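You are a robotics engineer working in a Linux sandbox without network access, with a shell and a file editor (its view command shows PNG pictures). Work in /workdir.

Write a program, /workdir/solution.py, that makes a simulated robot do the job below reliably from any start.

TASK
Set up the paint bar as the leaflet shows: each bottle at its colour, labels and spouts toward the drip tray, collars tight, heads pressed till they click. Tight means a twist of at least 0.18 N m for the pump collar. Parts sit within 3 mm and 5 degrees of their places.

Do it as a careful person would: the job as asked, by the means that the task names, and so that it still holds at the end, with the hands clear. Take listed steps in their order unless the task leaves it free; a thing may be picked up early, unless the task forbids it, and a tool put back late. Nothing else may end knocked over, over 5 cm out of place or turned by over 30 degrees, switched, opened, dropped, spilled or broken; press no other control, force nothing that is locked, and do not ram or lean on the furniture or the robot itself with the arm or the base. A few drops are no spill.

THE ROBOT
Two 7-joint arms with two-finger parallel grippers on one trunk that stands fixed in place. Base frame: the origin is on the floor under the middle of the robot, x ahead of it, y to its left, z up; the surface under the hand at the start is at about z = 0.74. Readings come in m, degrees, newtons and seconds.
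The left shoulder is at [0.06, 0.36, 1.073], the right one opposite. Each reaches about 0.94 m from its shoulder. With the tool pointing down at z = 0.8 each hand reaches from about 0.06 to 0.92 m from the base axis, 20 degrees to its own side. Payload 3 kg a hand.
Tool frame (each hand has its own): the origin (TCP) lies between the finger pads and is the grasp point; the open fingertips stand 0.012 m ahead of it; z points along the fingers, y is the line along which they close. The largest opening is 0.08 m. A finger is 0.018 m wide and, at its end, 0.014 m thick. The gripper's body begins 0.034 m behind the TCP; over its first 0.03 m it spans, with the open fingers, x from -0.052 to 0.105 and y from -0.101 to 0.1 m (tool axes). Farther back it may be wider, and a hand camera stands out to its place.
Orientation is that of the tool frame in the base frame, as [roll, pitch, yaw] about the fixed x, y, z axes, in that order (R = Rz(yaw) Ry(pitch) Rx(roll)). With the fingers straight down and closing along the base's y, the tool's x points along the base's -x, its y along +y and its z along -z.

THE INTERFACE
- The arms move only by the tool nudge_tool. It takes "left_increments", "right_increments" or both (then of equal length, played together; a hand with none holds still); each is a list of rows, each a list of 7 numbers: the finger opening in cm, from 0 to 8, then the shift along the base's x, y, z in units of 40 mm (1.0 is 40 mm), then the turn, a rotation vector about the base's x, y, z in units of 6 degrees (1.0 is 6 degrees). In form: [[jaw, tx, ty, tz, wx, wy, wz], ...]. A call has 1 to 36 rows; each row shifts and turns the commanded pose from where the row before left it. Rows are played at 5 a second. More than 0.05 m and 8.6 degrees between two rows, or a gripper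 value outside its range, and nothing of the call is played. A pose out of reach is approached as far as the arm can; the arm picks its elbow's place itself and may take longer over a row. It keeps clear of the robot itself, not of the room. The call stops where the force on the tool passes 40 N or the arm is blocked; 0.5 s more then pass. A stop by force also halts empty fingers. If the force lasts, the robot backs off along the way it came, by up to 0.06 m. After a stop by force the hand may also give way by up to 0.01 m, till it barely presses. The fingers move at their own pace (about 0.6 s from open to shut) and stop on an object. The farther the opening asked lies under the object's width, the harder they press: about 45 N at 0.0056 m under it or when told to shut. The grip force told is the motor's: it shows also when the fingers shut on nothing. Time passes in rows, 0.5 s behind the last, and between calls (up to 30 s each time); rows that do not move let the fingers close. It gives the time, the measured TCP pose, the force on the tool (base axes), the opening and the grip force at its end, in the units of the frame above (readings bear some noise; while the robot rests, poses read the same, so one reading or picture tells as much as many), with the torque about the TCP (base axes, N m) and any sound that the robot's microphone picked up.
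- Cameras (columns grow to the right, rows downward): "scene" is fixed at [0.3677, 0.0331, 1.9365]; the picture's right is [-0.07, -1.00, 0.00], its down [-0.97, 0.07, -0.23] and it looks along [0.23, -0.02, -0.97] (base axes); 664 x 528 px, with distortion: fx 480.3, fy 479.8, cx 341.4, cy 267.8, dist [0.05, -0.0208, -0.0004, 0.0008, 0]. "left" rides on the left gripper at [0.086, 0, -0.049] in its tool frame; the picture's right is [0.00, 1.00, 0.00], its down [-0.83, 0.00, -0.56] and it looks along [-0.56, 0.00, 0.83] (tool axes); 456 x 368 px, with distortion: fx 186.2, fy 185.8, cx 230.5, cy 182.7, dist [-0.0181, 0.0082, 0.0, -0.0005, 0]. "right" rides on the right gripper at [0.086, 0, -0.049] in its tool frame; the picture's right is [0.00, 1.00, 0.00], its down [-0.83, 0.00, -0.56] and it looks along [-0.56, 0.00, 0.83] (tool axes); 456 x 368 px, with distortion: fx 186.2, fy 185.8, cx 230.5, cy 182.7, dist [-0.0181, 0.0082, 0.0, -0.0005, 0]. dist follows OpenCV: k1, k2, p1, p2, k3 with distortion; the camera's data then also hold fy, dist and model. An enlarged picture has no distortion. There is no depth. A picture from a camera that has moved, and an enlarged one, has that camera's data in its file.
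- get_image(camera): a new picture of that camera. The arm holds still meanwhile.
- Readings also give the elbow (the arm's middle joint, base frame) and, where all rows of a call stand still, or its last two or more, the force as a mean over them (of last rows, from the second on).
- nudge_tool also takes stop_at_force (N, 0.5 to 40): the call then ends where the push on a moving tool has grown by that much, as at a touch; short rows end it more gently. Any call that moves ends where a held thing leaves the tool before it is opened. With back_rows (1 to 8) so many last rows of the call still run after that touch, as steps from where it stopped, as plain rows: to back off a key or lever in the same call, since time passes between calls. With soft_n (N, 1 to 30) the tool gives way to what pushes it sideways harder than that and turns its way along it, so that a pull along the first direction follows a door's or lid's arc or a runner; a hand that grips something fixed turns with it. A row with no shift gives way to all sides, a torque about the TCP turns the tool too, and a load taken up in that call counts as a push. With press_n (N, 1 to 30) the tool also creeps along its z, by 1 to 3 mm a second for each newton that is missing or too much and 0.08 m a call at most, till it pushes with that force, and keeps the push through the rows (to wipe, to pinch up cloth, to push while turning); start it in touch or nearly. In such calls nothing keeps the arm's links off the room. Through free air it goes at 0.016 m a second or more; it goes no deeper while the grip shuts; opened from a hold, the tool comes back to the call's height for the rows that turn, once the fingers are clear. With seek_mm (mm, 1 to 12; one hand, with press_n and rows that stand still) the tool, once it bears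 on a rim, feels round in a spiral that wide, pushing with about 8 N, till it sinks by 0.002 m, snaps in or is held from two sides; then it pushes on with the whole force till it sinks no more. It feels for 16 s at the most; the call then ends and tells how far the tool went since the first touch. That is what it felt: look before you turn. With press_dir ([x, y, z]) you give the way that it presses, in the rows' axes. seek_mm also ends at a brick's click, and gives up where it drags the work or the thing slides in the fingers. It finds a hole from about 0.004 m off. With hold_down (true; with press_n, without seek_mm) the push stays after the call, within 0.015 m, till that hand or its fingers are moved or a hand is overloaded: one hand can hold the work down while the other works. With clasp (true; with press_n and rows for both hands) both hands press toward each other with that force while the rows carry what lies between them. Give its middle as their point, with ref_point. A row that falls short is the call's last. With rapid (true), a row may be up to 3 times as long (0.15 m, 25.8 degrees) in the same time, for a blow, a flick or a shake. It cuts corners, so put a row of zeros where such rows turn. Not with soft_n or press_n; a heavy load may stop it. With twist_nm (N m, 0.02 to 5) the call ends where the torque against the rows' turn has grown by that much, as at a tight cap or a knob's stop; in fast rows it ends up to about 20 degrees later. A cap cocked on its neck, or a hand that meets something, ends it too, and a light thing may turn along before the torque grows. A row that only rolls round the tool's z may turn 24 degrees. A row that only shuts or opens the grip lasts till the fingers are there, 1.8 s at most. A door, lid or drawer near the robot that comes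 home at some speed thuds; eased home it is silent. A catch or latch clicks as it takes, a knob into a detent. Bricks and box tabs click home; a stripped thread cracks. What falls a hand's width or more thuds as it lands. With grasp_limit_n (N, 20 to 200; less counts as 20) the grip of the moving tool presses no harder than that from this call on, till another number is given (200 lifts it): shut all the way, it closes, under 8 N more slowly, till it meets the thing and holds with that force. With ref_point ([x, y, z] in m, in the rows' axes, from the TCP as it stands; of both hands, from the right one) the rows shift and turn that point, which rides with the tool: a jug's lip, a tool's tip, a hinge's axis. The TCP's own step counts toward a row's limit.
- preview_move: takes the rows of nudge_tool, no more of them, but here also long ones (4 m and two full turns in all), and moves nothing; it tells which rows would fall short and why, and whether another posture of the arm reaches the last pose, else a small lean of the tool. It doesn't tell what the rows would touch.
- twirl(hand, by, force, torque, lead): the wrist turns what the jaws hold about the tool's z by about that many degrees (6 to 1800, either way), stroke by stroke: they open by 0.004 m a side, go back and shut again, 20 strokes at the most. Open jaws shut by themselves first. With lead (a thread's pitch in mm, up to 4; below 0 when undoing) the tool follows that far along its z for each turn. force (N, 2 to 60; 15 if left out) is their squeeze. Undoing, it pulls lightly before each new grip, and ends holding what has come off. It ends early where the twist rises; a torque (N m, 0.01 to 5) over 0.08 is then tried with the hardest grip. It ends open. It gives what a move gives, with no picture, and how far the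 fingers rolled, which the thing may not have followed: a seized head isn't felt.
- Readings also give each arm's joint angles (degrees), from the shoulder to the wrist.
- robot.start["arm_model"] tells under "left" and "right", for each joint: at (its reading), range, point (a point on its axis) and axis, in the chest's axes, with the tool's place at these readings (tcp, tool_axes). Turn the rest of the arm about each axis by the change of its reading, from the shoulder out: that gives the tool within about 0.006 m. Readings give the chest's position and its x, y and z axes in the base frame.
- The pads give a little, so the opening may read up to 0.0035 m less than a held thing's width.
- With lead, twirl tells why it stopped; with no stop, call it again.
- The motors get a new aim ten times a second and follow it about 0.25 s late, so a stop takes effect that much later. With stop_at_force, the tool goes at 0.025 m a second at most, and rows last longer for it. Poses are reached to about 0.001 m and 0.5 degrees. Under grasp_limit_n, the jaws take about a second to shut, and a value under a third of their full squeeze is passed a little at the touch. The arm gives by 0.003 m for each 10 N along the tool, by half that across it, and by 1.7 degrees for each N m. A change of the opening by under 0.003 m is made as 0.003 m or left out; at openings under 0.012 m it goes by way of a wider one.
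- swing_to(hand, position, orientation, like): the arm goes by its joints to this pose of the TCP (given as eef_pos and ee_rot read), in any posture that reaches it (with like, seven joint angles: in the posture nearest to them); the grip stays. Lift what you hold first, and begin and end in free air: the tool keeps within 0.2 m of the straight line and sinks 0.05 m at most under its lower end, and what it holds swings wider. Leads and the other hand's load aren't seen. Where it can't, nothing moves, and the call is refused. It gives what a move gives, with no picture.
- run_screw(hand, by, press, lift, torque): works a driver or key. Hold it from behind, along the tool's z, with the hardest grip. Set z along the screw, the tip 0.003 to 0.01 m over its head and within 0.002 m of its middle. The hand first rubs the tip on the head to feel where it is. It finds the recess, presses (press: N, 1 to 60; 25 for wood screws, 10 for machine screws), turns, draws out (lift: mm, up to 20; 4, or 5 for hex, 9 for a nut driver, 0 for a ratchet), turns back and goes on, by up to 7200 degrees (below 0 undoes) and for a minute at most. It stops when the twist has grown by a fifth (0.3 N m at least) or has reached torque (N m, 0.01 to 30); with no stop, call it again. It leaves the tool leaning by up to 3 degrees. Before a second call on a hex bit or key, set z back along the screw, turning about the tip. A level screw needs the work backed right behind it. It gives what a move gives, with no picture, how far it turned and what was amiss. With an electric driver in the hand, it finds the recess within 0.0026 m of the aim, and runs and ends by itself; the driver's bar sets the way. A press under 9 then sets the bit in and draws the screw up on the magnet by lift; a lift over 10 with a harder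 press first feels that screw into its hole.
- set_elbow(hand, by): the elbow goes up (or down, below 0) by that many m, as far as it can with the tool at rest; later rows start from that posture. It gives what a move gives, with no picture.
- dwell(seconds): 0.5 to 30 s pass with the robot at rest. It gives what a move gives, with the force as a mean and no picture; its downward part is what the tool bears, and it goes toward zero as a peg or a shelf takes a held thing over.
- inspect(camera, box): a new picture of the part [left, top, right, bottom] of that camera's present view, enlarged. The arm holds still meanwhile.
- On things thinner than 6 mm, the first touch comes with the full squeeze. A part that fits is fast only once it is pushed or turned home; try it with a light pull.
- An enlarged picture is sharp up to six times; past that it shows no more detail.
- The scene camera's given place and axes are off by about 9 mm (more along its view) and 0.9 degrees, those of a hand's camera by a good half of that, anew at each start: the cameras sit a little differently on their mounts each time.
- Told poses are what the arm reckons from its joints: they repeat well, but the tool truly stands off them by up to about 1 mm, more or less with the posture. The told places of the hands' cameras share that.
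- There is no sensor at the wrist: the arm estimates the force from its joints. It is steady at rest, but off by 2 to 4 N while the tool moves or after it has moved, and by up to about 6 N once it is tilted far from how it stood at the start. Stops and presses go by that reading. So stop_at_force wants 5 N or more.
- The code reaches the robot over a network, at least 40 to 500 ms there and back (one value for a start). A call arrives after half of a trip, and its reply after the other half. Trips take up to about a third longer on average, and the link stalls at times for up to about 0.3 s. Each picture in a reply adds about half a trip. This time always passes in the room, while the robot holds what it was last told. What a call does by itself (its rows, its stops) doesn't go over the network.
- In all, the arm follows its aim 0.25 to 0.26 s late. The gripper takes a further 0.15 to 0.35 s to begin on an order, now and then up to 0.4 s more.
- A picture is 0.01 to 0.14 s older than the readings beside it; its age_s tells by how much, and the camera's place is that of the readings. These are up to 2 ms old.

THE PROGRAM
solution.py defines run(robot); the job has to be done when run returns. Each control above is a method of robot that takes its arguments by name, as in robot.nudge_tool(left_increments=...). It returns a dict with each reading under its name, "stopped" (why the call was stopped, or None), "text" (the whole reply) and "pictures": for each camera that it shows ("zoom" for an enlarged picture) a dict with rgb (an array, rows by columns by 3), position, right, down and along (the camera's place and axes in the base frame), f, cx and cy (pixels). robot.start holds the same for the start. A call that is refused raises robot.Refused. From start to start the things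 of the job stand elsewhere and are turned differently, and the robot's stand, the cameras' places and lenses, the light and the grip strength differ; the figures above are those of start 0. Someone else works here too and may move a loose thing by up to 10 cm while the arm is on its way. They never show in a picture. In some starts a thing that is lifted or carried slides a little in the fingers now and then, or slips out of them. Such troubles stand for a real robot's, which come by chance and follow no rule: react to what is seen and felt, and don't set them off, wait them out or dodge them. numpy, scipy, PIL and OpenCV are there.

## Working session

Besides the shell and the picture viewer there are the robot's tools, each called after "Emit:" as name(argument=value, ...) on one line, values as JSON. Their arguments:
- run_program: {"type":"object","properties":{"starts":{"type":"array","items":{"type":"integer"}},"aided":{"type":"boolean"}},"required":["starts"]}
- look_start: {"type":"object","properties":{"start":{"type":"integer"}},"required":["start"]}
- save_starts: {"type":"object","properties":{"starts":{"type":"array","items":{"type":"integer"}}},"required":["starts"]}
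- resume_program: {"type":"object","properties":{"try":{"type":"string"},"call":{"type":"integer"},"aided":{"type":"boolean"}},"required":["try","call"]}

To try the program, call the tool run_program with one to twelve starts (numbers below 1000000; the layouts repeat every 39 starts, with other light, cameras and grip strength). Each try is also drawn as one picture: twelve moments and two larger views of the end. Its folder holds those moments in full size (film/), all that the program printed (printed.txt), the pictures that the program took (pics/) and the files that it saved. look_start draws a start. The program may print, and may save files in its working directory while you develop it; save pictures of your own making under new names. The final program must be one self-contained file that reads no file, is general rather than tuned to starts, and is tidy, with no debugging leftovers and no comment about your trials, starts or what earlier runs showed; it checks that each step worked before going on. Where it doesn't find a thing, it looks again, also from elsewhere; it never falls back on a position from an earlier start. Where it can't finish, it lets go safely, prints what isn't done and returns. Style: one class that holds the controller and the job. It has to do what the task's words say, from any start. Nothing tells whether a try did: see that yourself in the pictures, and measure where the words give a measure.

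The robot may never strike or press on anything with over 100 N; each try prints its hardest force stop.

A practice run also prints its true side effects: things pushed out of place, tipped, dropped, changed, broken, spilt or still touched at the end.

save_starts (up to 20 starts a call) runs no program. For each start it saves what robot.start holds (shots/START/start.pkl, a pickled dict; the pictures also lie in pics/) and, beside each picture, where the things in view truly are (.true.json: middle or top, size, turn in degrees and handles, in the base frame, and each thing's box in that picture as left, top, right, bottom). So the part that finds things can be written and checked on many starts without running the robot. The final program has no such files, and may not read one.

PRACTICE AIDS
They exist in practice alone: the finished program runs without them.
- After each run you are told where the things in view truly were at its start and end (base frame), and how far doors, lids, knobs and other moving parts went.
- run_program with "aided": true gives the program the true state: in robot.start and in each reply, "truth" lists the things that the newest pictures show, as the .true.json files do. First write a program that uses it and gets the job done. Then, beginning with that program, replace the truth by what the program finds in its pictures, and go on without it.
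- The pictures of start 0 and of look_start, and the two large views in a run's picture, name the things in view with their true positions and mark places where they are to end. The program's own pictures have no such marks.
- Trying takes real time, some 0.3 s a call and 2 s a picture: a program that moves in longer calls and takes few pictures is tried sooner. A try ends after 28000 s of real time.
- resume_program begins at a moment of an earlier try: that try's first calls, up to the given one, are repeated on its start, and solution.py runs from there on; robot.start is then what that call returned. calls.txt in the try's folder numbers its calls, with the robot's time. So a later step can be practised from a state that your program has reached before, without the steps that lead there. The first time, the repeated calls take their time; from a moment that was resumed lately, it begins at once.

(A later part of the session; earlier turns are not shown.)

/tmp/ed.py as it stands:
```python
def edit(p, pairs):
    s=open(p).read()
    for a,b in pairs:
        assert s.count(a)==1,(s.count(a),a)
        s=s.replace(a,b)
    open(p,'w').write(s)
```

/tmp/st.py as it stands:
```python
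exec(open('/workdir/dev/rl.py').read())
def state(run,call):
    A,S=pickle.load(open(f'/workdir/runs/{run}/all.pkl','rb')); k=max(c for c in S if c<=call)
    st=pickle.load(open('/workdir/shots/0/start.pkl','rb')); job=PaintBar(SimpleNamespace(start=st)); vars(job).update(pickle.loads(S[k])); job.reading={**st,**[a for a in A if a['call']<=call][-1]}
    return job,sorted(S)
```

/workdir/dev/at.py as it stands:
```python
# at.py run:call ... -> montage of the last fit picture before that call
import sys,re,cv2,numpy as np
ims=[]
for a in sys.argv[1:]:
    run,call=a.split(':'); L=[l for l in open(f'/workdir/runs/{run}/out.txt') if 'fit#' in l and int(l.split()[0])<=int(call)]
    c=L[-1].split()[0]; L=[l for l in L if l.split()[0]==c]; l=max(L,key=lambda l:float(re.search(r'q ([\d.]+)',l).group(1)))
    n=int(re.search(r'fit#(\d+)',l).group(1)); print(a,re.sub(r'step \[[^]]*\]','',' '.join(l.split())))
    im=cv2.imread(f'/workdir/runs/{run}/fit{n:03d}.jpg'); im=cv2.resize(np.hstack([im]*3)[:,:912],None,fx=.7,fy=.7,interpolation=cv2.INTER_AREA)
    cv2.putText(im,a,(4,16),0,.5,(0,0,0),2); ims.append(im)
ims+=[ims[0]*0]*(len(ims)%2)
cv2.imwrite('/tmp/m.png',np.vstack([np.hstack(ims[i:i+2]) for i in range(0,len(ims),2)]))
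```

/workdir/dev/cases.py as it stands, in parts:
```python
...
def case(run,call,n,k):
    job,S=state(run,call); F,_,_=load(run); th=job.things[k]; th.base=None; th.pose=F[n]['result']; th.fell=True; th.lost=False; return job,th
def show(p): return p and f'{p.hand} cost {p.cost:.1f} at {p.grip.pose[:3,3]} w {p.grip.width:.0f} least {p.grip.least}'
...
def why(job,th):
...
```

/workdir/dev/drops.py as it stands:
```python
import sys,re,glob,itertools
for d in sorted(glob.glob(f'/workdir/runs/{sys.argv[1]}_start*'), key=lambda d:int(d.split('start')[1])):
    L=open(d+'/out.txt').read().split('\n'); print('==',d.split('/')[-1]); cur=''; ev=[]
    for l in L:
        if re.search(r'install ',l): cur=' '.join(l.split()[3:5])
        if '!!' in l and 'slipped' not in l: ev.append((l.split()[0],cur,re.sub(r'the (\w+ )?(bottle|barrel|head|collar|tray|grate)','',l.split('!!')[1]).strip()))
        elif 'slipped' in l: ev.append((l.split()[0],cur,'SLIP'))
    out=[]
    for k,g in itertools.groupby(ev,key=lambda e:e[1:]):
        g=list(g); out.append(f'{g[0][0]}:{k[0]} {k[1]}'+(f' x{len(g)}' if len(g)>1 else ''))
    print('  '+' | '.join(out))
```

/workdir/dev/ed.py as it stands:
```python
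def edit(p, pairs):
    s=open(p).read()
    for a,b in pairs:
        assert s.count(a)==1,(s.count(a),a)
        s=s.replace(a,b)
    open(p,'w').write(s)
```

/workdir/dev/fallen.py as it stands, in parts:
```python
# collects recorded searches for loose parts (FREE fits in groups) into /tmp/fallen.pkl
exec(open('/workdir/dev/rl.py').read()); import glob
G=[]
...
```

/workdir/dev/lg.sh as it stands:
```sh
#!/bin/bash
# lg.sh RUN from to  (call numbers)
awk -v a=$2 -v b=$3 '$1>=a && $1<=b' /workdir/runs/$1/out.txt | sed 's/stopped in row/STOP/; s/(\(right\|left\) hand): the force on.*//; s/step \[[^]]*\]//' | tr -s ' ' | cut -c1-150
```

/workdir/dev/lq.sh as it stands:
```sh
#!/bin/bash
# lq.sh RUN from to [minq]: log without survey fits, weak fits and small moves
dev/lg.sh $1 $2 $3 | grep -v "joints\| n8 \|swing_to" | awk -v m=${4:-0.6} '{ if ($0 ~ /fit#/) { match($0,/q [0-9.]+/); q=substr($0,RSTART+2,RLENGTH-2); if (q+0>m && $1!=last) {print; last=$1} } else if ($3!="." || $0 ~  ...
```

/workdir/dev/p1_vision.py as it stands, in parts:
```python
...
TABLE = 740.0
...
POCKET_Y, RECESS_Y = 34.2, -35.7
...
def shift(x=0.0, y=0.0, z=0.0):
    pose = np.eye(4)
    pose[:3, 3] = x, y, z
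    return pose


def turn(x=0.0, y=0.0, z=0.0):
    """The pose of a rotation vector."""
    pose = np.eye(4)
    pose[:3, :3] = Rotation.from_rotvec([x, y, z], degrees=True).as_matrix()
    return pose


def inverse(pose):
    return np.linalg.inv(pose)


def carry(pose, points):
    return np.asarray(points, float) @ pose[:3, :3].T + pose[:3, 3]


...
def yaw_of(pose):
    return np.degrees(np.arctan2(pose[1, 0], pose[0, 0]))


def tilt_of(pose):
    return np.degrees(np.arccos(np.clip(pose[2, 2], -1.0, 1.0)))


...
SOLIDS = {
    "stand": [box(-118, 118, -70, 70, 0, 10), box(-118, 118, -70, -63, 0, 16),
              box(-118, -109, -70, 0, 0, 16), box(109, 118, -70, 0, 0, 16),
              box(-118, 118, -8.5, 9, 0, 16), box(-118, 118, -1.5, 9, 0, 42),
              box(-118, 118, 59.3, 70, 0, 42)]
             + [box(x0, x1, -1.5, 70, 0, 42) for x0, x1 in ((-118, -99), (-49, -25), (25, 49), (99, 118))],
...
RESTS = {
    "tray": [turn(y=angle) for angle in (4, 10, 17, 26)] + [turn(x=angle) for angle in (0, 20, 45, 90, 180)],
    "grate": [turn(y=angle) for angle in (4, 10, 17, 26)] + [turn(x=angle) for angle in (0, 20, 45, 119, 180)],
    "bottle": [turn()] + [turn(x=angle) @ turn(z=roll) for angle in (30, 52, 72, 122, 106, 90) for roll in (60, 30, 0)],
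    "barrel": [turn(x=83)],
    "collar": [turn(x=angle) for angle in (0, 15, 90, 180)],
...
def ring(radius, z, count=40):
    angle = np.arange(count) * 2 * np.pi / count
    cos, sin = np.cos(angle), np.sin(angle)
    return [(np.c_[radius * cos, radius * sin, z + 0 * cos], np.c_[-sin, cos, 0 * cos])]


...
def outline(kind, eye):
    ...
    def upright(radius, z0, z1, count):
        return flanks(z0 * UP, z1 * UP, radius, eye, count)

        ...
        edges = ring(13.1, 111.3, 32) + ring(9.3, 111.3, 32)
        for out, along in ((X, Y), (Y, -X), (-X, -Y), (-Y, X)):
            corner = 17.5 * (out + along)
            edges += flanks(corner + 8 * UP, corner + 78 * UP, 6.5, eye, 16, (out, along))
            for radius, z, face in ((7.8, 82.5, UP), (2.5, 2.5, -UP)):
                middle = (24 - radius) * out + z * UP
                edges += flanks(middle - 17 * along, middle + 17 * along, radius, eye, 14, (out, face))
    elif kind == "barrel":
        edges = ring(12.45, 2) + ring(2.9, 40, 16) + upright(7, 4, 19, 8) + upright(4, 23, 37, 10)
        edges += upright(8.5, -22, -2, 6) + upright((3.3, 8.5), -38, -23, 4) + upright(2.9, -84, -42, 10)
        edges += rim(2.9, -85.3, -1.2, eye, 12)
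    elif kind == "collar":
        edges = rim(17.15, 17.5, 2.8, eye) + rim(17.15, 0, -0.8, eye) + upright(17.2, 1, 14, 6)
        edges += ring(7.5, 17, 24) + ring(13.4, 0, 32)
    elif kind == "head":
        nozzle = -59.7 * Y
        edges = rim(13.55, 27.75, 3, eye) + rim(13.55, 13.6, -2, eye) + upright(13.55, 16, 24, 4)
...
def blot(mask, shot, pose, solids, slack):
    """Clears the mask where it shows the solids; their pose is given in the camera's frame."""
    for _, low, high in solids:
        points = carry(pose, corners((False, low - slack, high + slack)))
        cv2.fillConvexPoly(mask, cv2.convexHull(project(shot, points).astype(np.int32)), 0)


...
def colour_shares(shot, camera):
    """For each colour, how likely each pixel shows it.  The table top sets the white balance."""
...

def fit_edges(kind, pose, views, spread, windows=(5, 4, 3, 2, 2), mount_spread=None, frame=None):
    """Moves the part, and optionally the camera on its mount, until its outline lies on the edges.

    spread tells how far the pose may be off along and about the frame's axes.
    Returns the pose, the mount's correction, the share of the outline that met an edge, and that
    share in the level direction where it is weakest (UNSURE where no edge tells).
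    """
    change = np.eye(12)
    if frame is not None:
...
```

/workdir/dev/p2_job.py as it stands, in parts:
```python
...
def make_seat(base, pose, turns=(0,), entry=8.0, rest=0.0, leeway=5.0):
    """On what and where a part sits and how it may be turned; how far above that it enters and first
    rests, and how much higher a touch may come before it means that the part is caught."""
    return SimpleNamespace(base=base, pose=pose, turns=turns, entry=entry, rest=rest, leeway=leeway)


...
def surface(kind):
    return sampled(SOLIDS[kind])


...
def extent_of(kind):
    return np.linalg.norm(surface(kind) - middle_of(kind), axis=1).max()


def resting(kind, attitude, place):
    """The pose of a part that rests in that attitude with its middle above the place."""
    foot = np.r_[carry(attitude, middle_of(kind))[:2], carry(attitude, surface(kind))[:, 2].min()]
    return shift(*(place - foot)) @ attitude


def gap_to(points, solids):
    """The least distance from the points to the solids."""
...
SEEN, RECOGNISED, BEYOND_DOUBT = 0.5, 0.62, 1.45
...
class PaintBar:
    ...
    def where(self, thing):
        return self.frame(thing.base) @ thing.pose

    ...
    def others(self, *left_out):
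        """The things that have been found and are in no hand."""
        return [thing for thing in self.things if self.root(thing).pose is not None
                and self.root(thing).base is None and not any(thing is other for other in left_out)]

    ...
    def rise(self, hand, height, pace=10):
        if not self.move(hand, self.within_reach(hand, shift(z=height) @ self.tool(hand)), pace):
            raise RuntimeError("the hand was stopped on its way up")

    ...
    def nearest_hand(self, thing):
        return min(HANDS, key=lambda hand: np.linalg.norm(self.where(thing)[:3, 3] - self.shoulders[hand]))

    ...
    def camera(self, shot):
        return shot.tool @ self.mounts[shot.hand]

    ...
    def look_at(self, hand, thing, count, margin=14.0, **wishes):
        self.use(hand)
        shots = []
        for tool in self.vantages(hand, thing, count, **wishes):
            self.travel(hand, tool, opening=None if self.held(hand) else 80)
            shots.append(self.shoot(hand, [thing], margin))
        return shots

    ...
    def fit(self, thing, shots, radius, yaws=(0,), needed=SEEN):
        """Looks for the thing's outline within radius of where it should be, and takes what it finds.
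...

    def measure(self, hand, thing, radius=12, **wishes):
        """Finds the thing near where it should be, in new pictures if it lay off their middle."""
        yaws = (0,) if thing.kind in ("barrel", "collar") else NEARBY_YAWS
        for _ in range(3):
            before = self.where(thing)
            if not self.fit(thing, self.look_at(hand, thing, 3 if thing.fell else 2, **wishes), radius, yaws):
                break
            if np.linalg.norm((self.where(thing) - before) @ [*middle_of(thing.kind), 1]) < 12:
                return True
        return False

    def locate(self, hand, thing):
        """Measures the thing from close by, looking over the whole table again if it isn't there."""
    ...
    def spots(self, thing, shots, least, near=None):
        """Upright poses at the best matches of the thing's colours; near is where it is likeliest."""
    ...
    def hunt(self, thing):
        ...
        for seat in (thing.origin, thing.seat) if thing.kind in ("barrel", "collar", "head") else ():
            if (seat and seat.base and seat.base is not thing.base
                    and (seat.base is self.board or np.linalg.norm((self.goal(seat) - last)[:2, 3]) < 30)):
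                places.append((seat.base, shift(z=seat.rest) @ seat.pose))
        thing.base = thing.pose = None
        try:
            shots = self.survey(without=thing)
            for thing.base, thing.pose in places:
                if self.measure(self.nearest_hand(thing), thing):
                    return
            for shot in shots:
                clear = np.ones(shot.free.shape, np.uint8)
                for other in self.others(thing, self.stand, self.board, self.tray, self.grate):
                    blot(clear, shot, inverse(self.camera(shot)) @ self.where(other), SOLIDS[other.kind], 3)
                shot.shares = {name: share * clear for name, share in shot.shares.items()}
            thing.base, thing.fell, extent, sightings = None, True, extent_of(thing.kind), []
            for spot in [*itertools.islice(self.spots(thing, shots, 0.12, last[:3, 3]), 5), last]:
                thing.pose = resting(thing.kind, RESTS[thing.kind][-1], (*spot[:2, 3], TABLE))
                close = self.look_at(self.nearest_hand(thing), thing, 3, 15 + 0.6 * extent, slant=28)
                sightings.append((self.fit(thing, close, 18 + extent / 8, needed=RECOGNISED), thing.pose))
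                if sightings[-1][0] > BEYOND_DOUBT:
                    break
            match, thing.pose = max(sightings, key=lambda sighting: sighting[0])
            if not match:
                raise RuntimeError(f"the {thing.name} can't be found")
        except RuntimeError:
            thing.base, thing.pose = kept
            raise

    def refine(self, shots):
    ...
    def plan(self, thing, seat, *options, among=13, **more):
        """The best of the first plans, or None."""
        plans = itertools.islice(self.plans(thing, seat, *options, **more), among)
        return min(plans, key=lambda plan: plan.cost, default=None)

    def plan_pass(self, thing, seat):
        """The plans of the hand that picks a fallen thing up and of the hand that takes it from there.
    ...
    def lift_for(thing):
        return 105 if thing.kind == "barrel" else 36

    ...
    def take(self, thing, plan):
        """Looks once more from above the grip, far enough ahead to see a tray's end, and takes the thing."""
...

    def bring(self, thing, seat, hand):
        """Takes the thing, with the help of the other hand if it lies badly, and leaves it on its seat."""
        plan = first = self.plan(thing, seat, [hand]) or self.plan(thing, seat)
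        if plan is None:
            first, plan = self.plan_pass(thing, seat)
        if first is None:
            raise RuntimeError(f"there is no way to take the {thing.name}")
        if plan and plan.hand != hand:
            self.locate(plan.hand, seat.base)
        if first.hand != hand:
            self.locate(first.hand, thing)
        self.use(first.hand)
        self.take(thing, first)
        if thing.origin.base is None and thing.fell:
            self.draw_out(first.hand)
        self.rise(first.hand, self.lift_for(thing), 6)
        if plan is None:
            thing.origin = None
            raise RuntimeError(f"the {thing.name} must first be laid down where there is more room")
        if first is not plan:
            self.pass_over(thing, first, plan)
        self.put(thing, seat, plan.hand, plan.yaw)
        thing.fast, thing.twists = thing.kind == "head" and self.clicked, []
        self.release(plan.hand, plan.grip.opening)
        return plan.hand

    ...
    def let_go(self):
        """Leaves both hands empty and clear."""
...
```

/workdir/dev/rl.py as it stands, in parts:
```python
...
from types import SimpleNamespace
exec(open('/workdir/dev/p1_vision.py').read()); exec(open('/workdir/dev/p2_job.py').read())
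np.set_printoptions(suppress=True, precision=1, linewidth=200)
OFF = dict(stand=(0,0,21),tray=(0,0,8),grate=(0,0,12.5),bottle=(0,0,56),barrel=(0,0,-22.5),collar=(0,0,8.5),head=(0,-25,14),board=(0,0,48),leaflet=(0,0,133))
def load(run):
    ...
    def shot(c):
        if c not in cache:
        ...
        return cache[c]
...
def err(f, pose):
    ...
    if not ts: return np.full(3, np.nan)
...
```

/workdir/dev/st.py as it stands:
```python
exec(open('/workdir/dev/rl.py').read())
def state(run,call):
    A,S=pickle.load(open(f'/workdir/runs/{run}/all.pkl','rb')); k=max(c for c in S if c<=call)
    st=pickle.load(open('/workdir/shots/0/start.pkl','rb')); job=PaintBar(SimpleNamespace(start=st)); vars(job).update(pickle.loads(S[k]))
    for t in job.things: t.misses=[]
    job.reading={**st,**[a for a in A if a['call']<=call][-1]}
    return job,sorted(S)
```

```bash
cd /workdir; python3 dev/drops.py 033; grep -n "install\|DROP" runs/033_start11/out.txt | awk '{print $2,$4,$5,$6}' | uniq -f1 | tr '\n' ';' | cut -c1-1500
```

```text
== 033_start1
  206:yellow bottle5 SLIP | 266:yellow bottle5 the arm falls short of its goal | 504:barrel12 SLIP | 639:barrel13 SLIP | 768:collar8 SLIP | 1225:head15 SLIP | 1374:head16 SLIP | 1497:head16 undone []
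== 033_start2
  149:grate4 has moved | 246:yellow bottle5 SLIP | 429:barrel11 SLIP | 483:barrel11 isn't where it was x2 | 605:barrel11 must first be laid down where there is more room | 738:barrel12 SLIP | 1116:collar10 SLIP | 1158:collar10 there is no way to take x13 | 1360:head15 SLIP | 1491:head15 undone ['collar10', 'head16']
== 033_start6
  131:tray3 SLIP | 341:green bottle7 SLIP | 474:barrel11 SLIP | 619:barrel12 SLIP | 716:collar8 SLIP | 1137:head14 SLIP | 1200:head14 must first be laid down where there is more room | 1414:head16 undone []
== 033_start11
  130:tray3 SLIP | 259:yellow bottle5 SLIP | 434:barrel11 SLIP | 509:barrel12 SLIP | 586:barrel12 can't be found x6 | 1388:collar10 SLIP | 1606:head14 can't be found x7 | 2050:head15 SLIP | 2195:head16 SLIP | 2252:head16 must first be laid down where there is more room | 2421:head14 can't be found x7 | 2860:head14 undone ['head14']
== 033_start15
  166:grate4 SLIP | 303:blue bottle6 SLIP | 517:barrel12 SLIP | 652:barrel13 SLIP | 742:collar8 SLIP | 1190:head14 SLIP | 1272:head14 must first be laid down where there is more room | 1456:head16 SLIP | 1545:head16 undone []
== 033_start44
  131:tray3 SLIP | 268:yellow bottle5 SLIP | 391:blue bottle6 SLIP | 594:barrel12 SLIP | 834:collar9 SLIP | 1172:head15 SLIP | 1299:head16 undone []
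51 install tray3 ;238 tray row 13;248 tray3  ;392 grate4  ;449 yellow bottle5 ;495 yellow bottle row;503 yellow bottle5 ;673 blue bottle6 ;754 green bottle7 ;840 barrel11  ;889 barrel row 16;899 barrel11  ;991 barrel12  ;1032 barrel row 13;1042 barrel12  ;2051 barrel13  ;2128 barrel12  ;2453 collar8  ;2668 collar9  ;2868 collar10  ;2903 collar row 8;2912 collar10  ;3184 head14  ;4101 head15  ;4138 head row 13;4148 head15  ;4404 head16  ;4443 head row 13;4452 head16  ;4788 head14  ;
```

```bash
cd /workdir; dev/lq.sh 033_start11 428 590 0.5 | cut -c1-135; echo; dev/lq.sh 033_start11 1040 1200 0.5 | cut -c1-135 | head -60
```

```text
432 889 put barrel11 right 300
432 889 DROP barrel row 16
433 894 . right 23 [502.3 58.7 989.3] F [1.5, -1.6, -0.2] T [0.06, 0.06, -0.13] w 0.0272 ['heard: thud']
434 896 !! the barrel has slipped out of the fingers
436 899 install barrel11
436 899 hunt barrel11
436 899 survey
475 972 fit#304 barrel n3 q 0.52/0.47 at [500.7 57.7 863.7] 11.9 err [-46.7 11.8 51.2] tilt 1.1/79
485 991 fit#309 barrel n3 q 0.52/0.52 at [501. 57.7 863.5] 12.1 err [-46.3 11.5 51. ] tilt 0.9/79
485 991 install barrel12
490 1000 fit#310 bottle n2 q 0.92/0.87 at [574. 74.5 751.7] 11.9 err [-0. 0.4 -0.3] dyaw -0.1 tilt 0.1/0
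496 1013 fit#313 barrel n2 q 0.94/0.89 at [ 871. -171. 836.3] -77.1 err [ 0.1 -0. 0.8] tilt 0.0/0
496 1013 take barrel12 plan(right cost 3.0 at [ 0. 0. 20.2] head 60 lean 24 yaw 270)
498 1017 fit#316 barrel n1 q 0.94/0.70 at [ 871. -171.2 836.3] -77.1 err [ 0.1 -0.2 0.8] tilt 0.1/0
507 1032 put barrel12 right 270
507 1032 DROP barrel row 13
508 1036 . right 20 [ 611.8 42.6 1026.9] F [1.5, -1.8, -0.5] T [0.28, 0.06, -0.15] w 0.027 ['heard: thud']
509 1038 !! the barrel has slipped out of the fingers
511 1042 install barrel12
511 1042 hunt barrel12
511 1042 survey
549 1108 fit#340 barrel n3 q 0.59/0.53 at [499.1 -2.9 751.8] -14.5 err [-42.3 -27.2 -40.1] tilt 85.1/79
586 1203 fit#349 barrel n3 q 0.73/0.60 at [613.9 36. 755. ] 6.9 err [ 64.1 11.9 -39.5] tilt 78.6/79
586 1203 !! the barrel can't be found
588 1214 install barrel12
588 1214 hunt barrel12
588 1214 survey

1051 2274 fit#562 barrel n3 q 0.92/0.83 at [641.1 11.8 775.6] -139.7 err [-0.3 -0.3 0.3] tilt 86.6/86
1057 2296 fit#563 bottle n2 q 0.84/0.78 at [573.6 74. 751.1] 12.7 err [-0.3 -0. -0.9] dyaw 0.7 tilt 0.0/0
1064 2310 fit#566 barrel n3 q 0.87/0.82 at [641.1 11.5 775.5] -139.7 err [-0.4 -0.6 0.1] tilt 86.5/86
1064 2310 plan_pass barrel12 
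1064 2310 -> plan(right cost 2.3 at [ -0. 3.7 -51.8] head -90 lean 86 yaw 0) | plan(left cost 0.0 at [ 0. 0. 17.] head 60 lean 0 yaw 15
1074 2352 fit#568 barrel n3 q 0.81/0.78 at [641. 11.9 775.6] -139.4 err [-0.4 -0.2 -0.1] tilt 85.8/86
1074 2352 take barrel12 plan(right cost 2.3 at [ -0. 3.7 -51.8] head -90 lean 86 yaw 0)
1076 2365 fit#570 barrel n1 q 0.91/0.51 at [641.1 12.1 775.5] -139.7 err [-0.3 -0. -0.1] tilt 85.8/86
1083 2378 pass_over barrel12 plan(right cost 2.3 at [ -0. 3.7 -51.8] head -90 lean 86 yaw 0) plan(left cost 0.0 at [ 0. 0. 17.] head 60
1085 2386 meet barrel12 plan(right cost 2.3 at [ -0. 3.7 -51.8] head -90 lean 86 yaw 0) plan(left cost 0.0 at [ 0. 0. 17.] head 60 lean
1093 2398 fit#572 barrel n2 q 0.87/0.71 at [ 519.3 -1. 1109.7] 180.0 err [-0. -0.5 -0.7] tilt 47.0/47
1108 2426 put barrel12 left 150
1110 2431 fit#593 barrel n1 q 0.80/0.48 at [572.2 74.3 968.4] 161.9 err [ 0.3 0.3 -0.1] tilt 0.1/0
1110 2431 hold moved [-0.1 0.1 0.2 -0.1 -0.1 0. ]
1111 2431 fit#594 stand n1 q 0.69/0.66 at [580.3 40. 740.3] 11.7 err [-0.7 -0.9 0.3] dyaw -0.3 tilt 0.3/0
1112 2431 fit#596 bottle n1 q 0.89/0.82 at [573.5 74.2 751.1] 12.6 err [-0.5 0.1 -0.9] dyaw 0.6 tilt 0.1/0
1115 2442 . left 8 [573.3 73.8 880.7] F [1.8, -2.3, 2.4] T [0.37, 0.12, -0.23] w 0.0132 STOP 5 
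1117 2445 check_seat left barrel12
1123 2453 fit#598 barrel n3 q 0.88/0.83 at [573.8 74. 863.7] 161.9 err [-0.2 0.1 0.2] tilt 0.1/0
1123 2453 install collar8
1134 2472 fit#601 barrel n3 q 0.57/0.51 at [500.9 57.8 863.4] 11.9 err [-46.6 11.7 51. ] tilt 1.2/79
1138 2480 fit#604 collar n2 q 0.88/0.80 at [ 574.3 -251.6 739.6] -0.0 err [0.3 0.3 0.1] tilt 0.3/0
1138 2480 take collar8 plan(right cost 3.8 at [ 0. 0. 19.] head 15 lean 0 yaw 30)
1140 2487 fit#609 collar n1 q 0.93/0.76 at [ 574.3 -251.6 739.7] -0.0 err [0.3 0.4 0.2] tilt 0.3/0
1149 2499 put collar8 right 30
1151 2503 fit#611 collar n1 q 1.00/0.79 at [501. 57.7 923.7] 41.6 err [-0. 0.7 0.2] tilt 0.2/0
1151 2503 hold moved [ 0.6 -0.1 -0.2 -0.4 -0.3 -0. ]
1152 2503 fit#612 stand n1 q 0.71/0.63 at [580.4 40.6 740.3] 12.1 err [-0.6 -0.3 0.3] dyaw 0.1 tilt 0.2/0
1157 2512 . right 8 [501.1 57.8 878.8] F [0.4, -0.3, 1.3] T [0.15, -0.05, -0.03] w 0.0342 STOP 3 
1159 2515 tighten right collar8
```

```bash
cd /workdir; cat > dev/qs.py <<'E'
import re,glob,sys,collections,numpy as np
G=collections.defaultdict(list)
for f in sorted(sum((glob.glob(f'/workdir/runs/{r}_start*/out.txt') for r in sys.argv[1].split(',')),[])):
    best={}
    for l in open(f):
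        m=re.match(r'\s*(\d+)\s+\d+\s+fit#(\d+) (\w+) n(\d+) q ([\d.]+)/([\d.]+) at \[([^]]*)\].*err \[([^]]*)\].*tilt ([\d.]+)/(\d+)',l)
        if not m: continue
        call,n,kind,nv,q,w=m.group(1),m.group(2),m.group(3),int(m.group(4)),float(m.group(5)),float(m.group(6))
        if nv not in (2,3): continue
        z=float(m.group(7).split()[2]); e=np.abs(np.array(m.group(8).split(),float)).max()
        k=(call,kind)
        if k not in best or q>best[k][0]: best[k]=(q,w,e,z,float(m.group(9)),int(m.group(10)),f.split('/')[-2],call)
    for (call,kind),b in best.items():
        place='fallen' if b[4]>12 else ('high' if b[3]>(845 if kind!='bottle' else 748) else 'low')
        G[kind,place,b[2]<6].append(b)
for k in sorted(G):
    v=sorted(G[k],reverse=not k[2])
    if k[2]: print(k,len(v),'lowest',' '.join('%.2f/%.2f'%b[:2] for b in v[:7]),'| 5%% %.2f'%np.percentile([b[0] for b in v],5))
    else: print(k,len(v),'   highest',' '.join('%.2f/%.2f(%s:%s)'%(b[0],b[1],b[6].replace('_start','/'),b[7]) for b in v[:4] if b[0]>.45))
E
python3 dev/qs.py 027,028,029,032,033
```

```text
('barrel', 'fallen', np.False_) 127    highest 1.00/0.49(029/13:734) 0.96/0.51(033/11:774) 0.95/0.37(033/11:713) 0.88/0.47(029/13:1083)
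('barrel', 'fallen', np.True_) 160 lowest 0.68/0.62 0.70/0.61 0.70/0.63 0.70/0.64 0.71/0.64 0.73/0.57 0.75/0.60 | 5% 0.78
('barrel', 'high', np.False_) 63    highest 0.59/0.53(033/11:1134) 0.54/0.52(033/2:469) 0.53/0.49(033/11:475) 0.52/0.52(033/11:485)
('barrel', 'high', np.True_) 599 lowest 0.63/0.51 0.65/0.59 0.67/0.56 0.67/0.57 0.68/0.59 0.68/0.65 0.69/0.56 | 5% 0.74
('barrel', 'low', np.False_) 3    highest 
('barrel', 'low', np.True_) 283 lowest 0.08/0.05 0.10/0.06 0.10/0.06 0.10/0.07 0.10/0.09 0.11/0.05 0.11/0.06 | 5% 0.13
('board', 'low', np.True_) 18 lowest 0.73/0.65 0.76/0.67 0.78/0.69 0.78/0.69 0.78/0.71 0.79/0.73 0.80/0.70 | 5% 0.76
('bottle', 'fallen', np.False_) 159    highest 0.75/0.64(029/1:530) 0.75/0.60(029/1:593) 0.72/0.68(032/44:992) 0.72/0.59(029/1:464)
('bottle', 'fallen', np.True_) 81 lowest 0.43/0.33 0.50/0.39 0.52/0.41 0.62/0.55 0.65/0.54 0.67/0.55 0.68/0.56 | 5% 0.65
('bottle', 'high', np.False_) 51    highest 
('bottle', 'high', np.True_) 481 lowest 0.00/0.35 0.00/0.35 0.63/0.57 0.63/0.58 0.64/0.58 0.68/0.62 0.69/0.57 | 5% 0.75
('bottle', 'low', np.False_) 17    highest 
('bottle', 'low', np.True_) 280 lowest 0.57/0.48 0.57/0.50 0.58/0.49 0.60/0.49 0.64/0.47 0.65/0.63 0.66/0.61 | 5% 0.73
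('collar', 'fallen', np.False_) 4    highest 0.92/0.88(032/8:976) 0.91/0.87(032/44:1666) 0.91/0.85(032/44:1656) 0.82/0.77(032/8:988)
('collar', 'fallen', np.True_) 68 lowest 0.68/0.61 0.69/0.63 0.71/0.60 0.71/0.66 0.76/0.62 0.77/0.72 0.80/0.74 | 5% 0.73
('collar', 'high', np.False_) 1    highest 0.46/0.42(032/6:1691)
('collar', 'high', np.True_) 108 lowest 0.59/0.53 0.72/0.69 0.72/0.70 0.73/0.66 0.73/0.67 0.75/0.67 0.76/0.69 | 5% 0.75
('collar', 'low', np.True_) 220 lowest 0.66/0.62 0.72/0.64 0.73/0.66 0.73/0.67 0.73/0.70 0.74/0.65 0.74/0.67 | 5% 0.76
('grate', 'low', np.False_) 9    highest 0.76/0.58(027/9:192) 0.76/0.57(027/9:190) 0.71/0.53(027/9:175) 0.70/0.51(027/9:173)
('grate', 'low', np.True_) 145 lowest 0.83/0.75 0.85/0.83 0.86/0.67 0.86/0.71 0.87/0.77 0.87/0.82 0.88/0.80 | 5% 0.88
('head', 'fallen', np.False_) 90    highest 0.96/0.38(029/6:1623) 0.92/0.40(029/6:1164) 0.90/0.36(029/6:1518) 0.88/0.64(029/6:1449)
('head', 'fallen', np.True_) 125 lowest 0.50/0.44 0.57/0.52 0.57/0.54 0.58/0.55 0.61/0.55 0.64/0.56 0.66/0.63 | 5% 0.66
('head', 'high', np.False_) 1    highest 
('head', 'high', np.True_) 180 lowest 0.64/0.56 0.64/0.59 0.65/0.57 0.65/0.59 0.66/0.57 0.67/0.56 0.70/0.63 | 5% 0.72
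('head', 'low', np.False_) 57    highest 0.68/0.59(029/6:1572) 0.62/0.55(029/6:1386) 0.59/0.50(029/6:1032) 0.59/0.50(029/4:1456)
('head', 'low', np.True_) 259 lowest 0.07/0.07 0.08/0.08 0.09/0.07 0.09/0.07 0.09/0.08 0.09/0.08 0.09/0.09 | 5% 0.31
('stand', 'low', np.False_) 1    highest 
('stand', 'low', np.True_) 594 lowest 0.72/0.62 0.72/0.63 0.72/0.70 0.73/0.58 0.73/0.65 0.73/0.65 0.73/0.66 | 5% 0.79
('tray', 'fallen', np.True_) 15 lowest 0.92/0.75 0.93/0.72 0.93/0.74 0.94/0.74 0.95/0.75 0.95/0.90 0.96/0.81 | 5% 0.93
('tray', 'low', np.False_) 5    highest 0.81/0.75(027/19:61) 0.64/0.34(027/19:115) 0.63/0.18(027/19:83) 0.60/0.18(027/19:91)
('tray', 'low', np.True_) 234 lowest 0.56/0.48 0.56/0.50 0.60/0.50 0.62/0.53 0.63/0.53 0.65/0.52 0.66/0.53 | 5% 0.76
```

```bash
cd /workdir; cat > dev/rank.py <<'E'
exec(open('/workdir/dev/st.py').read()); import glob,re
def hunts(run):
    L=open(f'/workdir/runs/{run}/out.txt').read().split('\n'); out=[]; slip=None
    for l in L:
        if 'slipped' in l and '!!' in l: slip=int(l.split()[0])
        m=re.match(r'\s*(\d+)\s+\d+\s+hunt (?:\w+ )?([a-z]+)(\d+)',l)
        if m and slip: out.append((int(m.group(1)),m.group(2),int(m.group(3)))); slip=None
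    return out
def prepared(run,call,k,F,shot,shots):
    job,S=state(run,call); th=job.things[k]; cs=[c for c in sorted(shots) if c>call][:8]; sh=[shot(c) for c in cs]
    last=job.where(th); th.base=th.pose=None
    ts=[t for t in shots[cs[-1]]['truth'] if th.kind in t['name'] and (not th.paint or th.paint in t['name'])]
    known=[carry(job.where(o),OFF[o.kind]) for o in job.others(th) if o.kind==th.kind]
    ts=[t for t in ts if all(np.linalg.norm(np.array(t['centre'])*1000-p)>8 for p in known)]
    return job,th,sh,last,ts
def blotted(job,th,sh):
    for s in sh:
        s.shares=colour_shares(s,job.camera(s)); clear=np.ones(s.free.shape,np.uint8)
        for other in job.others(th,job.stand,job.board,job.tray,job.grate): blot(clear,s,inverse(job.camera(s))@job.where(other),SOLIDS[other.kind],3)
        s.shares={n:v*clear for n,v in s.shares.items()}
if __name__=='__main__':
  for d in sorted(sum((glob.glob(f'/workdir/runs/{r}_start*/all.pkl') for r in sys.argv[1].split(',')),[])):
    run=d.split('/')[-2]; F,shot,shots=load(run); A,_=pickle.load(open(d,'rb'))
    for call,kind,k in hunts(run):
        if kind not in sys.argv[2].split(','): continue
        job,th,sh,last,ts=prepared(run,call,k,F,shot,shots)
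        tr=[t for a in A if call<a['call']<=sh[-1].call and a.get('truth') for t in a['truth'] if kind in t['name']]
        known=[carry(job.where(o),OFF[o.kind]) for o in job.others(th) if o.kind==kind]
        tr=[t for t in tr if all(np.linalg.norm(np.array(t['centre'])*1000-p)>8 for p in known)]
        if not tr: print(run,call,kind,'no truth'); continue
        t=tr[-1]; c=np.array(t['centre'])*1000; blotted(job,th,sh)
        sp=list(itertools.islice(job.spots(th,sh,0.12,last[:3,3]),30)); ds=[np.linalg.norm(s[:2,3]-c[:2]) for s in sp]
        r=[i for i,x in enumerate(ds) if x<(42 if kind=='barrel' else 34)]
        print(run,call,kind,c,'tilt',t['tilt'],'rank',r[:2],'of',len(sp),'d %.0f'%(ds[r[0]] if r else min(ds+[999])),'from last %.0f'%np.linalg.norm(last[:2,3]-c[:2]))
E
python3 dev/rank.py 029,032,033 barrel,head 2>&1 | awk '{print}' | grep -v "rank \[0" | cut -c1-120;
```

```text
029_start13 683 barrel [ 791. -355.  813.] tilt 0 rank [] of 7 d 51 from last 1
029_start2 592 barrel [ 883. -177.  813.] tilt 0 rank [] of 5 d 63 from last 0
029_start4 599 barrel [ 803. -276.  813.] tilt 0 rank [] of 11 d 81 from last 1
029_start44 562 barrel [616.  81. 841.] tilt 0 rank [] of 6 d 94 from last 350
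029_start44 626 barrel [ 843. -262.  813.] tilt 0 rank [] of 9 d 87 from last 1
029_start6 565 barrel [517. -29. 841.] tilt 0 rank [] of 11 d 91 from last 343
032_start13 724 barrel [ 792. -356.  813.] tilt 0 rank [] of 5 d 48 from last 2
032_start17 610 barrel [ 792. -137.  813.] tilt 0 rank [2] of 7 d 39 from last 1
032_start17 739 barrel [ 736. -193.  756.] tilt 83 rank [1] of 7 d 5 from last 106
032_start4 581 barrel [ 803. -276.  813.] tilt 0 rank [] of 13 d 79 from last 1
032_start8 567 barrel [ 902. -223.  813.] tilt 0 rank [] of 2 d 110 from last 1
032_start8 1297 head [ 802. -261.  779.] tilt 13 rank [3, 4] of 7 d 24 from last 27
033_start11 436 barrel [547.  46. 790.] tilt 79 rank [] of 8 d 72 from last 343
033_start11 511 barrel [656.  -5. 774.] tilt 86 rank [] of 11 d 45 from last 272
033_start15 654 barrel [ 827. -251.  813.] tilt 0 rank [] of 8 d 77 from last 1
033_start15 1192 head [600.  24. 773.] tilt 92 rank [1, 2] of 11 d 14 from last 202
033_start2 431 barrel [527.  78. 750.] tilt 83 rank [1] of 6 d 8 from last 378
033_start2 740 barrel [ 883. -177.  813.] tilt 0 rank [] of 5 d 66 from last 1
033_start2 1362 head [ 816. -269.  774.] tilt 2 rank [4] of 6 d 21 from last 58
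033_start44 596 barrel [ 844. -261.  813.] tilt 0 rank [] of 10 d 82 from last 0
033_start44 1174 head [ 739. -273.  774.] tilt 1 rank [7, 10] of 11 d 27 from last 26
033_start6 621 barrel [517. -30. 841.] tilt 0 rank [] of 9 d 104 from last 342
```

```bash
cd /workdir; dev/lq.sh 033_start2 1150 1160; dev/lq.sh 033_start1 255 270; dev/lg.sh 033_start1 258 268 | grep -v fit#; python3 dev/at.py 033_start2:1158 033_start1:259 033_start11:1134 033_start11:1051; cat > /tmp/t.py <<'E'
__name__='x'
exec(open('/workdir/dev/cases.py').read())
job,S=state('033_start2',1160); th=job.things[10]; why(job,th); a,b=job.plan_pass(th,th.seat); print(show(a),'|',show(b))
h=job.heads[2]; h.base=None; h.pose=None
a,b=job.plan_pass(th,th.seat); print('  no head',show(job.plan(th,th.seat)),show(a),'|',show(b))
E
python3 /tmp/t.py
```

```text
1152 2219 fit#536 barrel n2 q 0.96/0.89 at [613.7 127.5 864.2] -80.2 err [0.8 0.5 0.7] tilt 0.1/0
1158 2232 fit#539 collar n3 q 0.83/0.75 at [ 815. -291.2 763. ] 139.7 err [0.5 0.2 0.4] tilt 86.9/87
1158 2232 plan_pass collar10 
1158 2232 -> None | None
1158 2232 !! there is no way to take the collar
1158 2232 install collar10
262 557 fit#150 bottle n3 q 0.82/0.67 at [460.9 125.7 763.3] 59.1 err [ 0.7 1.1 -0.5] dyaw 21.1 tilt 89.8/90
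262 557 take yellow bottle5 plan(right cost 0.1 at [ 0. 0. 44.] head -0 lean 90 yaw 0)
263 582 . SHORT right hand out of reach, approached as far as the arm can: row 20 (row 20: the arm is stretched; short by 0.014 m and 0.0 degrees
264 583 . SHORT right hand out of reach, approached as far as the arm can: row 1 (row 1: the arm is stretched; short by 0.014 m and 0.0 degrees)
266 584 !! the arm falls short of its goal
268 588 install yellow bottle5
268 588 hunt yellow bottle5
268 588 survey
262 557 take yellow bottle5 plan(right cost 0.1 at [ 0. 0. 44.] head -0 lean 90 yaw 0)
263 582 . SHORT right hand out of reach, approached as far as the arm can: row 20 (row 20: the arm is stretched; short by 0.014 m and 0.0 degrees)
264 583 . SHORT right hand out of reach, approached as far as the arm can: row 1 (row 1: the arm is stretched; short by 0.014 m and 0.0 degrees)
265 584 . joints [31.1, 84.1, 55.7, 29.3, 1.6, 159.1, -33.4]
266 584 !! the arm falls short of its goal
268 588 install yellow bottle5
268 588 hunt yellow bottle5
268 588 survey
033_start2:1158 1158 2232 fit#539 collar n3 q 0.83/0.75 at [ 815. -291.2 763. ] 139.7  err [0.5 0.2 0.4] tilt 86.9/87
033_start1:259 252 514 fit#130 bottle n3 q 0.80/0.70 at [459.6 125.2 763.8] -142.1  err [-0.8 0.3 -0. ] dyaw -0.1 tilt 89.8/90
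033_start11:1134 1134 2472 fit#603 barrel n3 q 0.59/0.53 at [500.8 57.8 863.5] 11.8  err [-46.6 11.7 51. ] tilt 1.1/79
033_start11:1051 1051 2274 fit#562 barrel n3 q 0.92/0.83 at [641.1 11.8 775.6] -139.7  err [-0.3 -0.3 0.3] tilt 86.6/86
collar at [ 720. -356.  740.] in board [  91.6 -132.1    0.1] z axis [-0.0, -0.0, 1.0] y axis [-0.9, 0.43, -0.0] board yaw -64
1392 body ok 1024 fingers ok 654 both 453
[[  16.6    6.   504.8  154.7 -160.    48.    33.5    0.    -0.    21.8]
 [  16.6    6.   504.8  154.7 -160.    48.    33.5    0.    -0.    21.8]
 [  16.6    3.   504.8  114.7  160.    48.    33.5   -0.    -0.    21.8]
 [  16.6    3.   504.8  114.7  160.    48.    33.5   -0.    -0.    21.8]
 [  16.6    3.1  505.7  144.7 -170.    48.    33.5   -0.     0.    21.8]
 [  16.6    3.1  505.7  144.7 -170.    48.    33.5   -0.     0.    21.8]]
right cost 3.3 at [ 0.   0.  18.4] w 35 least 31 | None
  no head right cost 4.4 at [ 0.  0. 19.] w 35 least 31 right cost 3.3 at [ 0.   0.  18.4] w 35 least 31 | None
```

View /tmp/m.png

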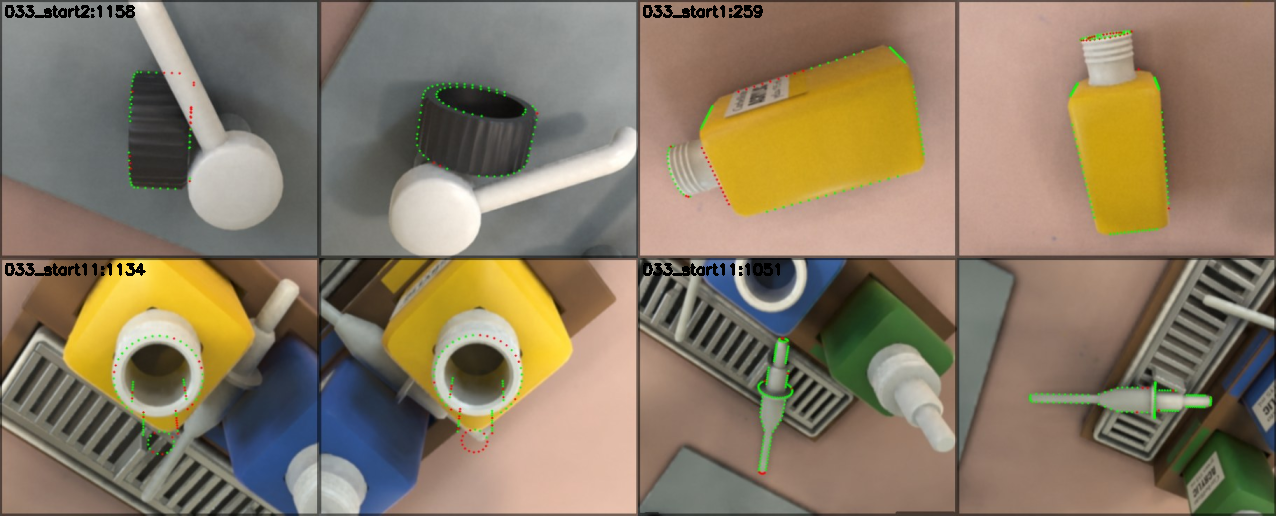

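```bash
cd /workdir; cat > dev/neck.py <<'E'
exec(open('/workdir/dev/rl.py').read()); import glob, multiprocessing as mp
src=open('/workdir/dev/p1_vision.py').read()
V={}
for name,rep in (('now','ring(12.45, 2) + ring(2.9, 40, 16) + upright(7, 4, 19, 8) + upright(4, 23, 37, 10)'),
                 ('a','ring(12.45, 2, 20) + ring(2.9, 40, 16) + upright(7, 4, 19, 8) + upright(4, 23, 37, 10)'),
                 ('b','ring(12.45, 2, 20) + ring(2.9, 40, 16) + ring(6.9, 20, 16) + upright(7, 4, 19, 8) + upright(4, 23, 37, 10)')):
    g={}; exec(src.replace('ring(12.45, 2) + ring(2.9, 40, 16) + upright(7, 4, 19, 8) + upright(4, 23, 37, 10)',rep),g); V[name]=g['fit_edges']
def one(run):
    cv2.setNumThreads(1); F,shot,shots=load(run); best={}
    for f in F.values():
        if f['kind']=='barrel' and len(f['views']) in (2,3) and tilt_of(f['result'])<8 and f['result'][2,3]>830:
            k=tuple(c for c,_,_ in f['views'])
            if k not in best or f['q']>best[k]['q']: best[k]=f
    out=[]
    for f in best.values():
        if f['q']<.36: continue
        e=err(f,f['result']); true=np.abs(e).max()<6
        try: views=f['V']()
        except TypeError: continue
        r=[V[n]('barrel',f['prior'],views,*f['args'][0],**f['args'][1]) for n in V]
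        out.append((true,[x.share for x in r],[np.linalg.norm((x.pose-f['result'])[:3,3]) for x in r],run,f['n']))
    return out
if __name__=='__main__':
    runs=[d.split('/')[-2] for d in sorted(glob.glob('/workdir/runs/03[23]_start*/fits.pkl')+glob.glob('/workdir/runs/028_start*/fits.pkl'))]
    with mp.Pool(2) as P: R=sum(P.map(one,runs,1),[])
    for i,n in enumerate(V):
        T=sorted(r[1][i] for r in R if r[0]); Fa=sorted((r[1][i] for r in R if not r[0]),reverse=True)
        print(n,'true',len(T),np.round(T[:6],2).tolist(),'5%% %.2f'%np.percentile(T,5),'false',len(Fa),np.round(Fa[:6],2).tolist(),'moved 95%% %.2f'%np.percentile([r[2][i] for r in R if r[0]],95))
E
python3 dev/neck.py
```

```text
now true 432 [0.68, 0.69, 0.7, 0.71, 0.71, 0.72] 5% 0.76 false 38 [0.64, 0.6, 0.58, 0.58, 0.57, 0.57] moved 95% 0.09
a true 432 [0.68, 0.69, 0.69, 0.7, 0.7, 0.71] 5% 0.76 false 38 [0.59, 0.56, 0.56, 0.55, 0.51, 0.51] moved 95% 0.19
b true 432 [0.65, 0.65, 0.65, 0.65, 0.66, 0.66] 5% 0.70 false 38 [0.56, 0.52, 0.52, 0.51, 0.51, 0.47] moved 95% 0.23
```

```bash
cd /workdir; python3 - <<'E'
exec(open('dev/ed.py').read())
edit('dev/p1_vision.py', [("ring(12.45, 2) + ring(2.9, 40, 16)","ring(12.45, 2, 20) + ring(2.9, 40, 16)"),
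("""    "barrel": [turn(x=83)],""","""    "barrel": [turn(x=angle) for angle in (66, 98, 83)],""")])
edit('dev/p2_job.py', [
("""    def measure(self, hand, thing, radius=12, **wishes):""","""    def measure(self, hand, thing, radius=12, needed=SEEN, **wishes):"""),
("""3 if thing.fell else 2, **wishes), radius, yaws):""","""3 if thing.fell else 2, **wishes), radius, yaws, needed):"""),
("""                if self.measure(self.nearest_hand(thing), thing):
""","""                if self.measure(self.nearest_hand(thing), thing, needed=RECOGNISED):
"""),
("""            thing.base, thing.fell, extent, sightings = None, True, extent_of(thing.kind), []
            for spot in [*itertools.islice(self.spots(thing, shots, 0.12, last[:3, 3]), 5), last]:
                thing.pose = resting(thing.kind, RESTS[thing.kind][-1], (*spot[:2, 3], TABLE))
                close = self.look_at(self.nearest_hand(thing), thing, 3, 15 + 0.6 * extent, slant=28)
                sightings.append((self.fit(thing, close, 18 + extent / 8, needed=RECOGNISED), thing.pose))
                if sightings[-1][0] > BEYOND_DOUBT:
                    break
            match, thing.pose = max(sightings, key=lambda sighting: sighting[0])
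            if not match:
                raise RuntimeError(f"the {thing.name} can't be found")
        except RuntimeError:
            thing.base, thing.pose = kept
            raise
""","""            thing.base, thing.fell = None, True
            likely = [*itertools.islice(self.spots(thing, shots, 0.12, last[:3, 3]), 5), last]
            on_stand = [self.where(self.stand) @ shift(x, y) for y in (RECESS_Y, 15) for x in (-84, -28, 28, 84)]
            if not (self.search_at(thing, likely) or self.search_at(thing, on_stand)):
                raise RuntimeError(f"the {thing.name} can't be found")
        except RuntimeError:
            thing.base, thing.pose = kept
            raise

    def search_at(self, thing, spots):
        \"\"\"Looks closely at spots where a part may lie, and takes the best sighting.  False if there is none.\"\"\"
        extent, sightings = extent_of(thing.kind), []
        for spot in spots:
            thing.pose = resting(thing.kind, RESTS[thing.kind][-1], (*spot[:2, 3], TABLE))
            close = self.look_at(self.nearest_hand(thing), thing, 3, 15 + 0.6 * extent, slant=28)
            sightings.append((self.fit(thing, close, 18 + extent / 8, needed=RECOGNISED), thing.pose))
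            if sightings[-1][0] > BEYOND_DOUBT:
                break
        match, thing.pose = max(sightings, key=lambda sighting: sighting[0])
        return match > 0
"""),
("""        if first is None:
            raise RuntimeError(f"there is no way to take the {thing.name}")
""","""        if first is None:
            self.make_room(thing)
            raise RuntimeError(f"there is no room to take the {thing.name}")
"""),
("""    def bring(self, thing, seat, hand):
""","""    def make_room(self, thing):
        \"\"\"Lays a head that is next to the thing down elsewhere.\"\"\"
        def distance(head):
            return gap_to(carry(inverse(self.where(head)), carry(self.where(thing), surface(thing.kind))), SOLIDS["head"])

        head = min((head for head in self.heads if head.base is self.board and head is not thing),
                   key=distance, default=None)
        plan = head and distance(head) < 40 and self.plan(head, make_seat(None, self.where(head)))
        if plan:
            self.locate(plan.hand, head)
            self.take(head, plan)
            head.origin = None
            self.rise(plan.hand, self.lift_for(head), 6)
            self.let_go()

    def bring(self, thing, seat, hand):
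"""),
])
E
awk 'length>120{print FILENAME": "FNR}' dev/p1_vision.py dev/p2_job.py
cat > /tmp/t.py <<'E'
__name__='x'
exec(open('/workdir/dev/cases.py').read())
job,th=case('033_start2',1160,539,10); why(job,th); a,b=job.plan_pass(th,th.seat); print(show(a),'|',show(b))
h=job.heads[2]; print(job.where(h)[:3,3],yaw_of(job.where(h)),show(job.plan(h,make_seat(None,job.where(h))))); h.base=None; h.pose=None
a,b=job.plan_pass(th,th.seat); print('  no head',show(job.plan(th,th.seat)),show(a),'|',show(b))
E
python3 /tmp/t.py
```

```text
dev/p2_job.py: 1057
collar at [ 815.  -291.2  763. ] in board [ 74.1 -18.5  23.2] z axis [-0.41, 0.91, 0.05] y axis [0.02, -0.05, 1.0] board yaw -64
1276 body ok 165 fingers ok 452 both 133
[[   5.2    2.   601.3 -177.1 -126.3   38.5   35.     2.4    8.8    8.5]
 [   5.     4.2  610.5    1.3   52.    28.    35.     2.2    8.2    8.5]
 [   5.     4.2  610.5 -178.7 -128.    28.    35.     2.2    8.2    8.5]
 [   6.5    7.7  618.2  -40.6   10.    24.    35.6    0.1    5.     8.3]
 [   6.5    7.7  618.2  139.4 -170.    24.    35.6    0.1    5.     8.3]
 [   6.6    3.8  618.4  -50.6   -0.    24.    33.6    0.2    5.     8.5]]
None | None
[ 841.1 -274.1  759.7] -64.42856888522545 right cost 1.3 at [ 0.   0.  23.9] w 27 least 23
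  no head None right cost 6.1 at [-2.2  8.4  8.5] w 35 least 31 | left cost 10.5 at [ 0.  0. 19.] w 35 least 31
```

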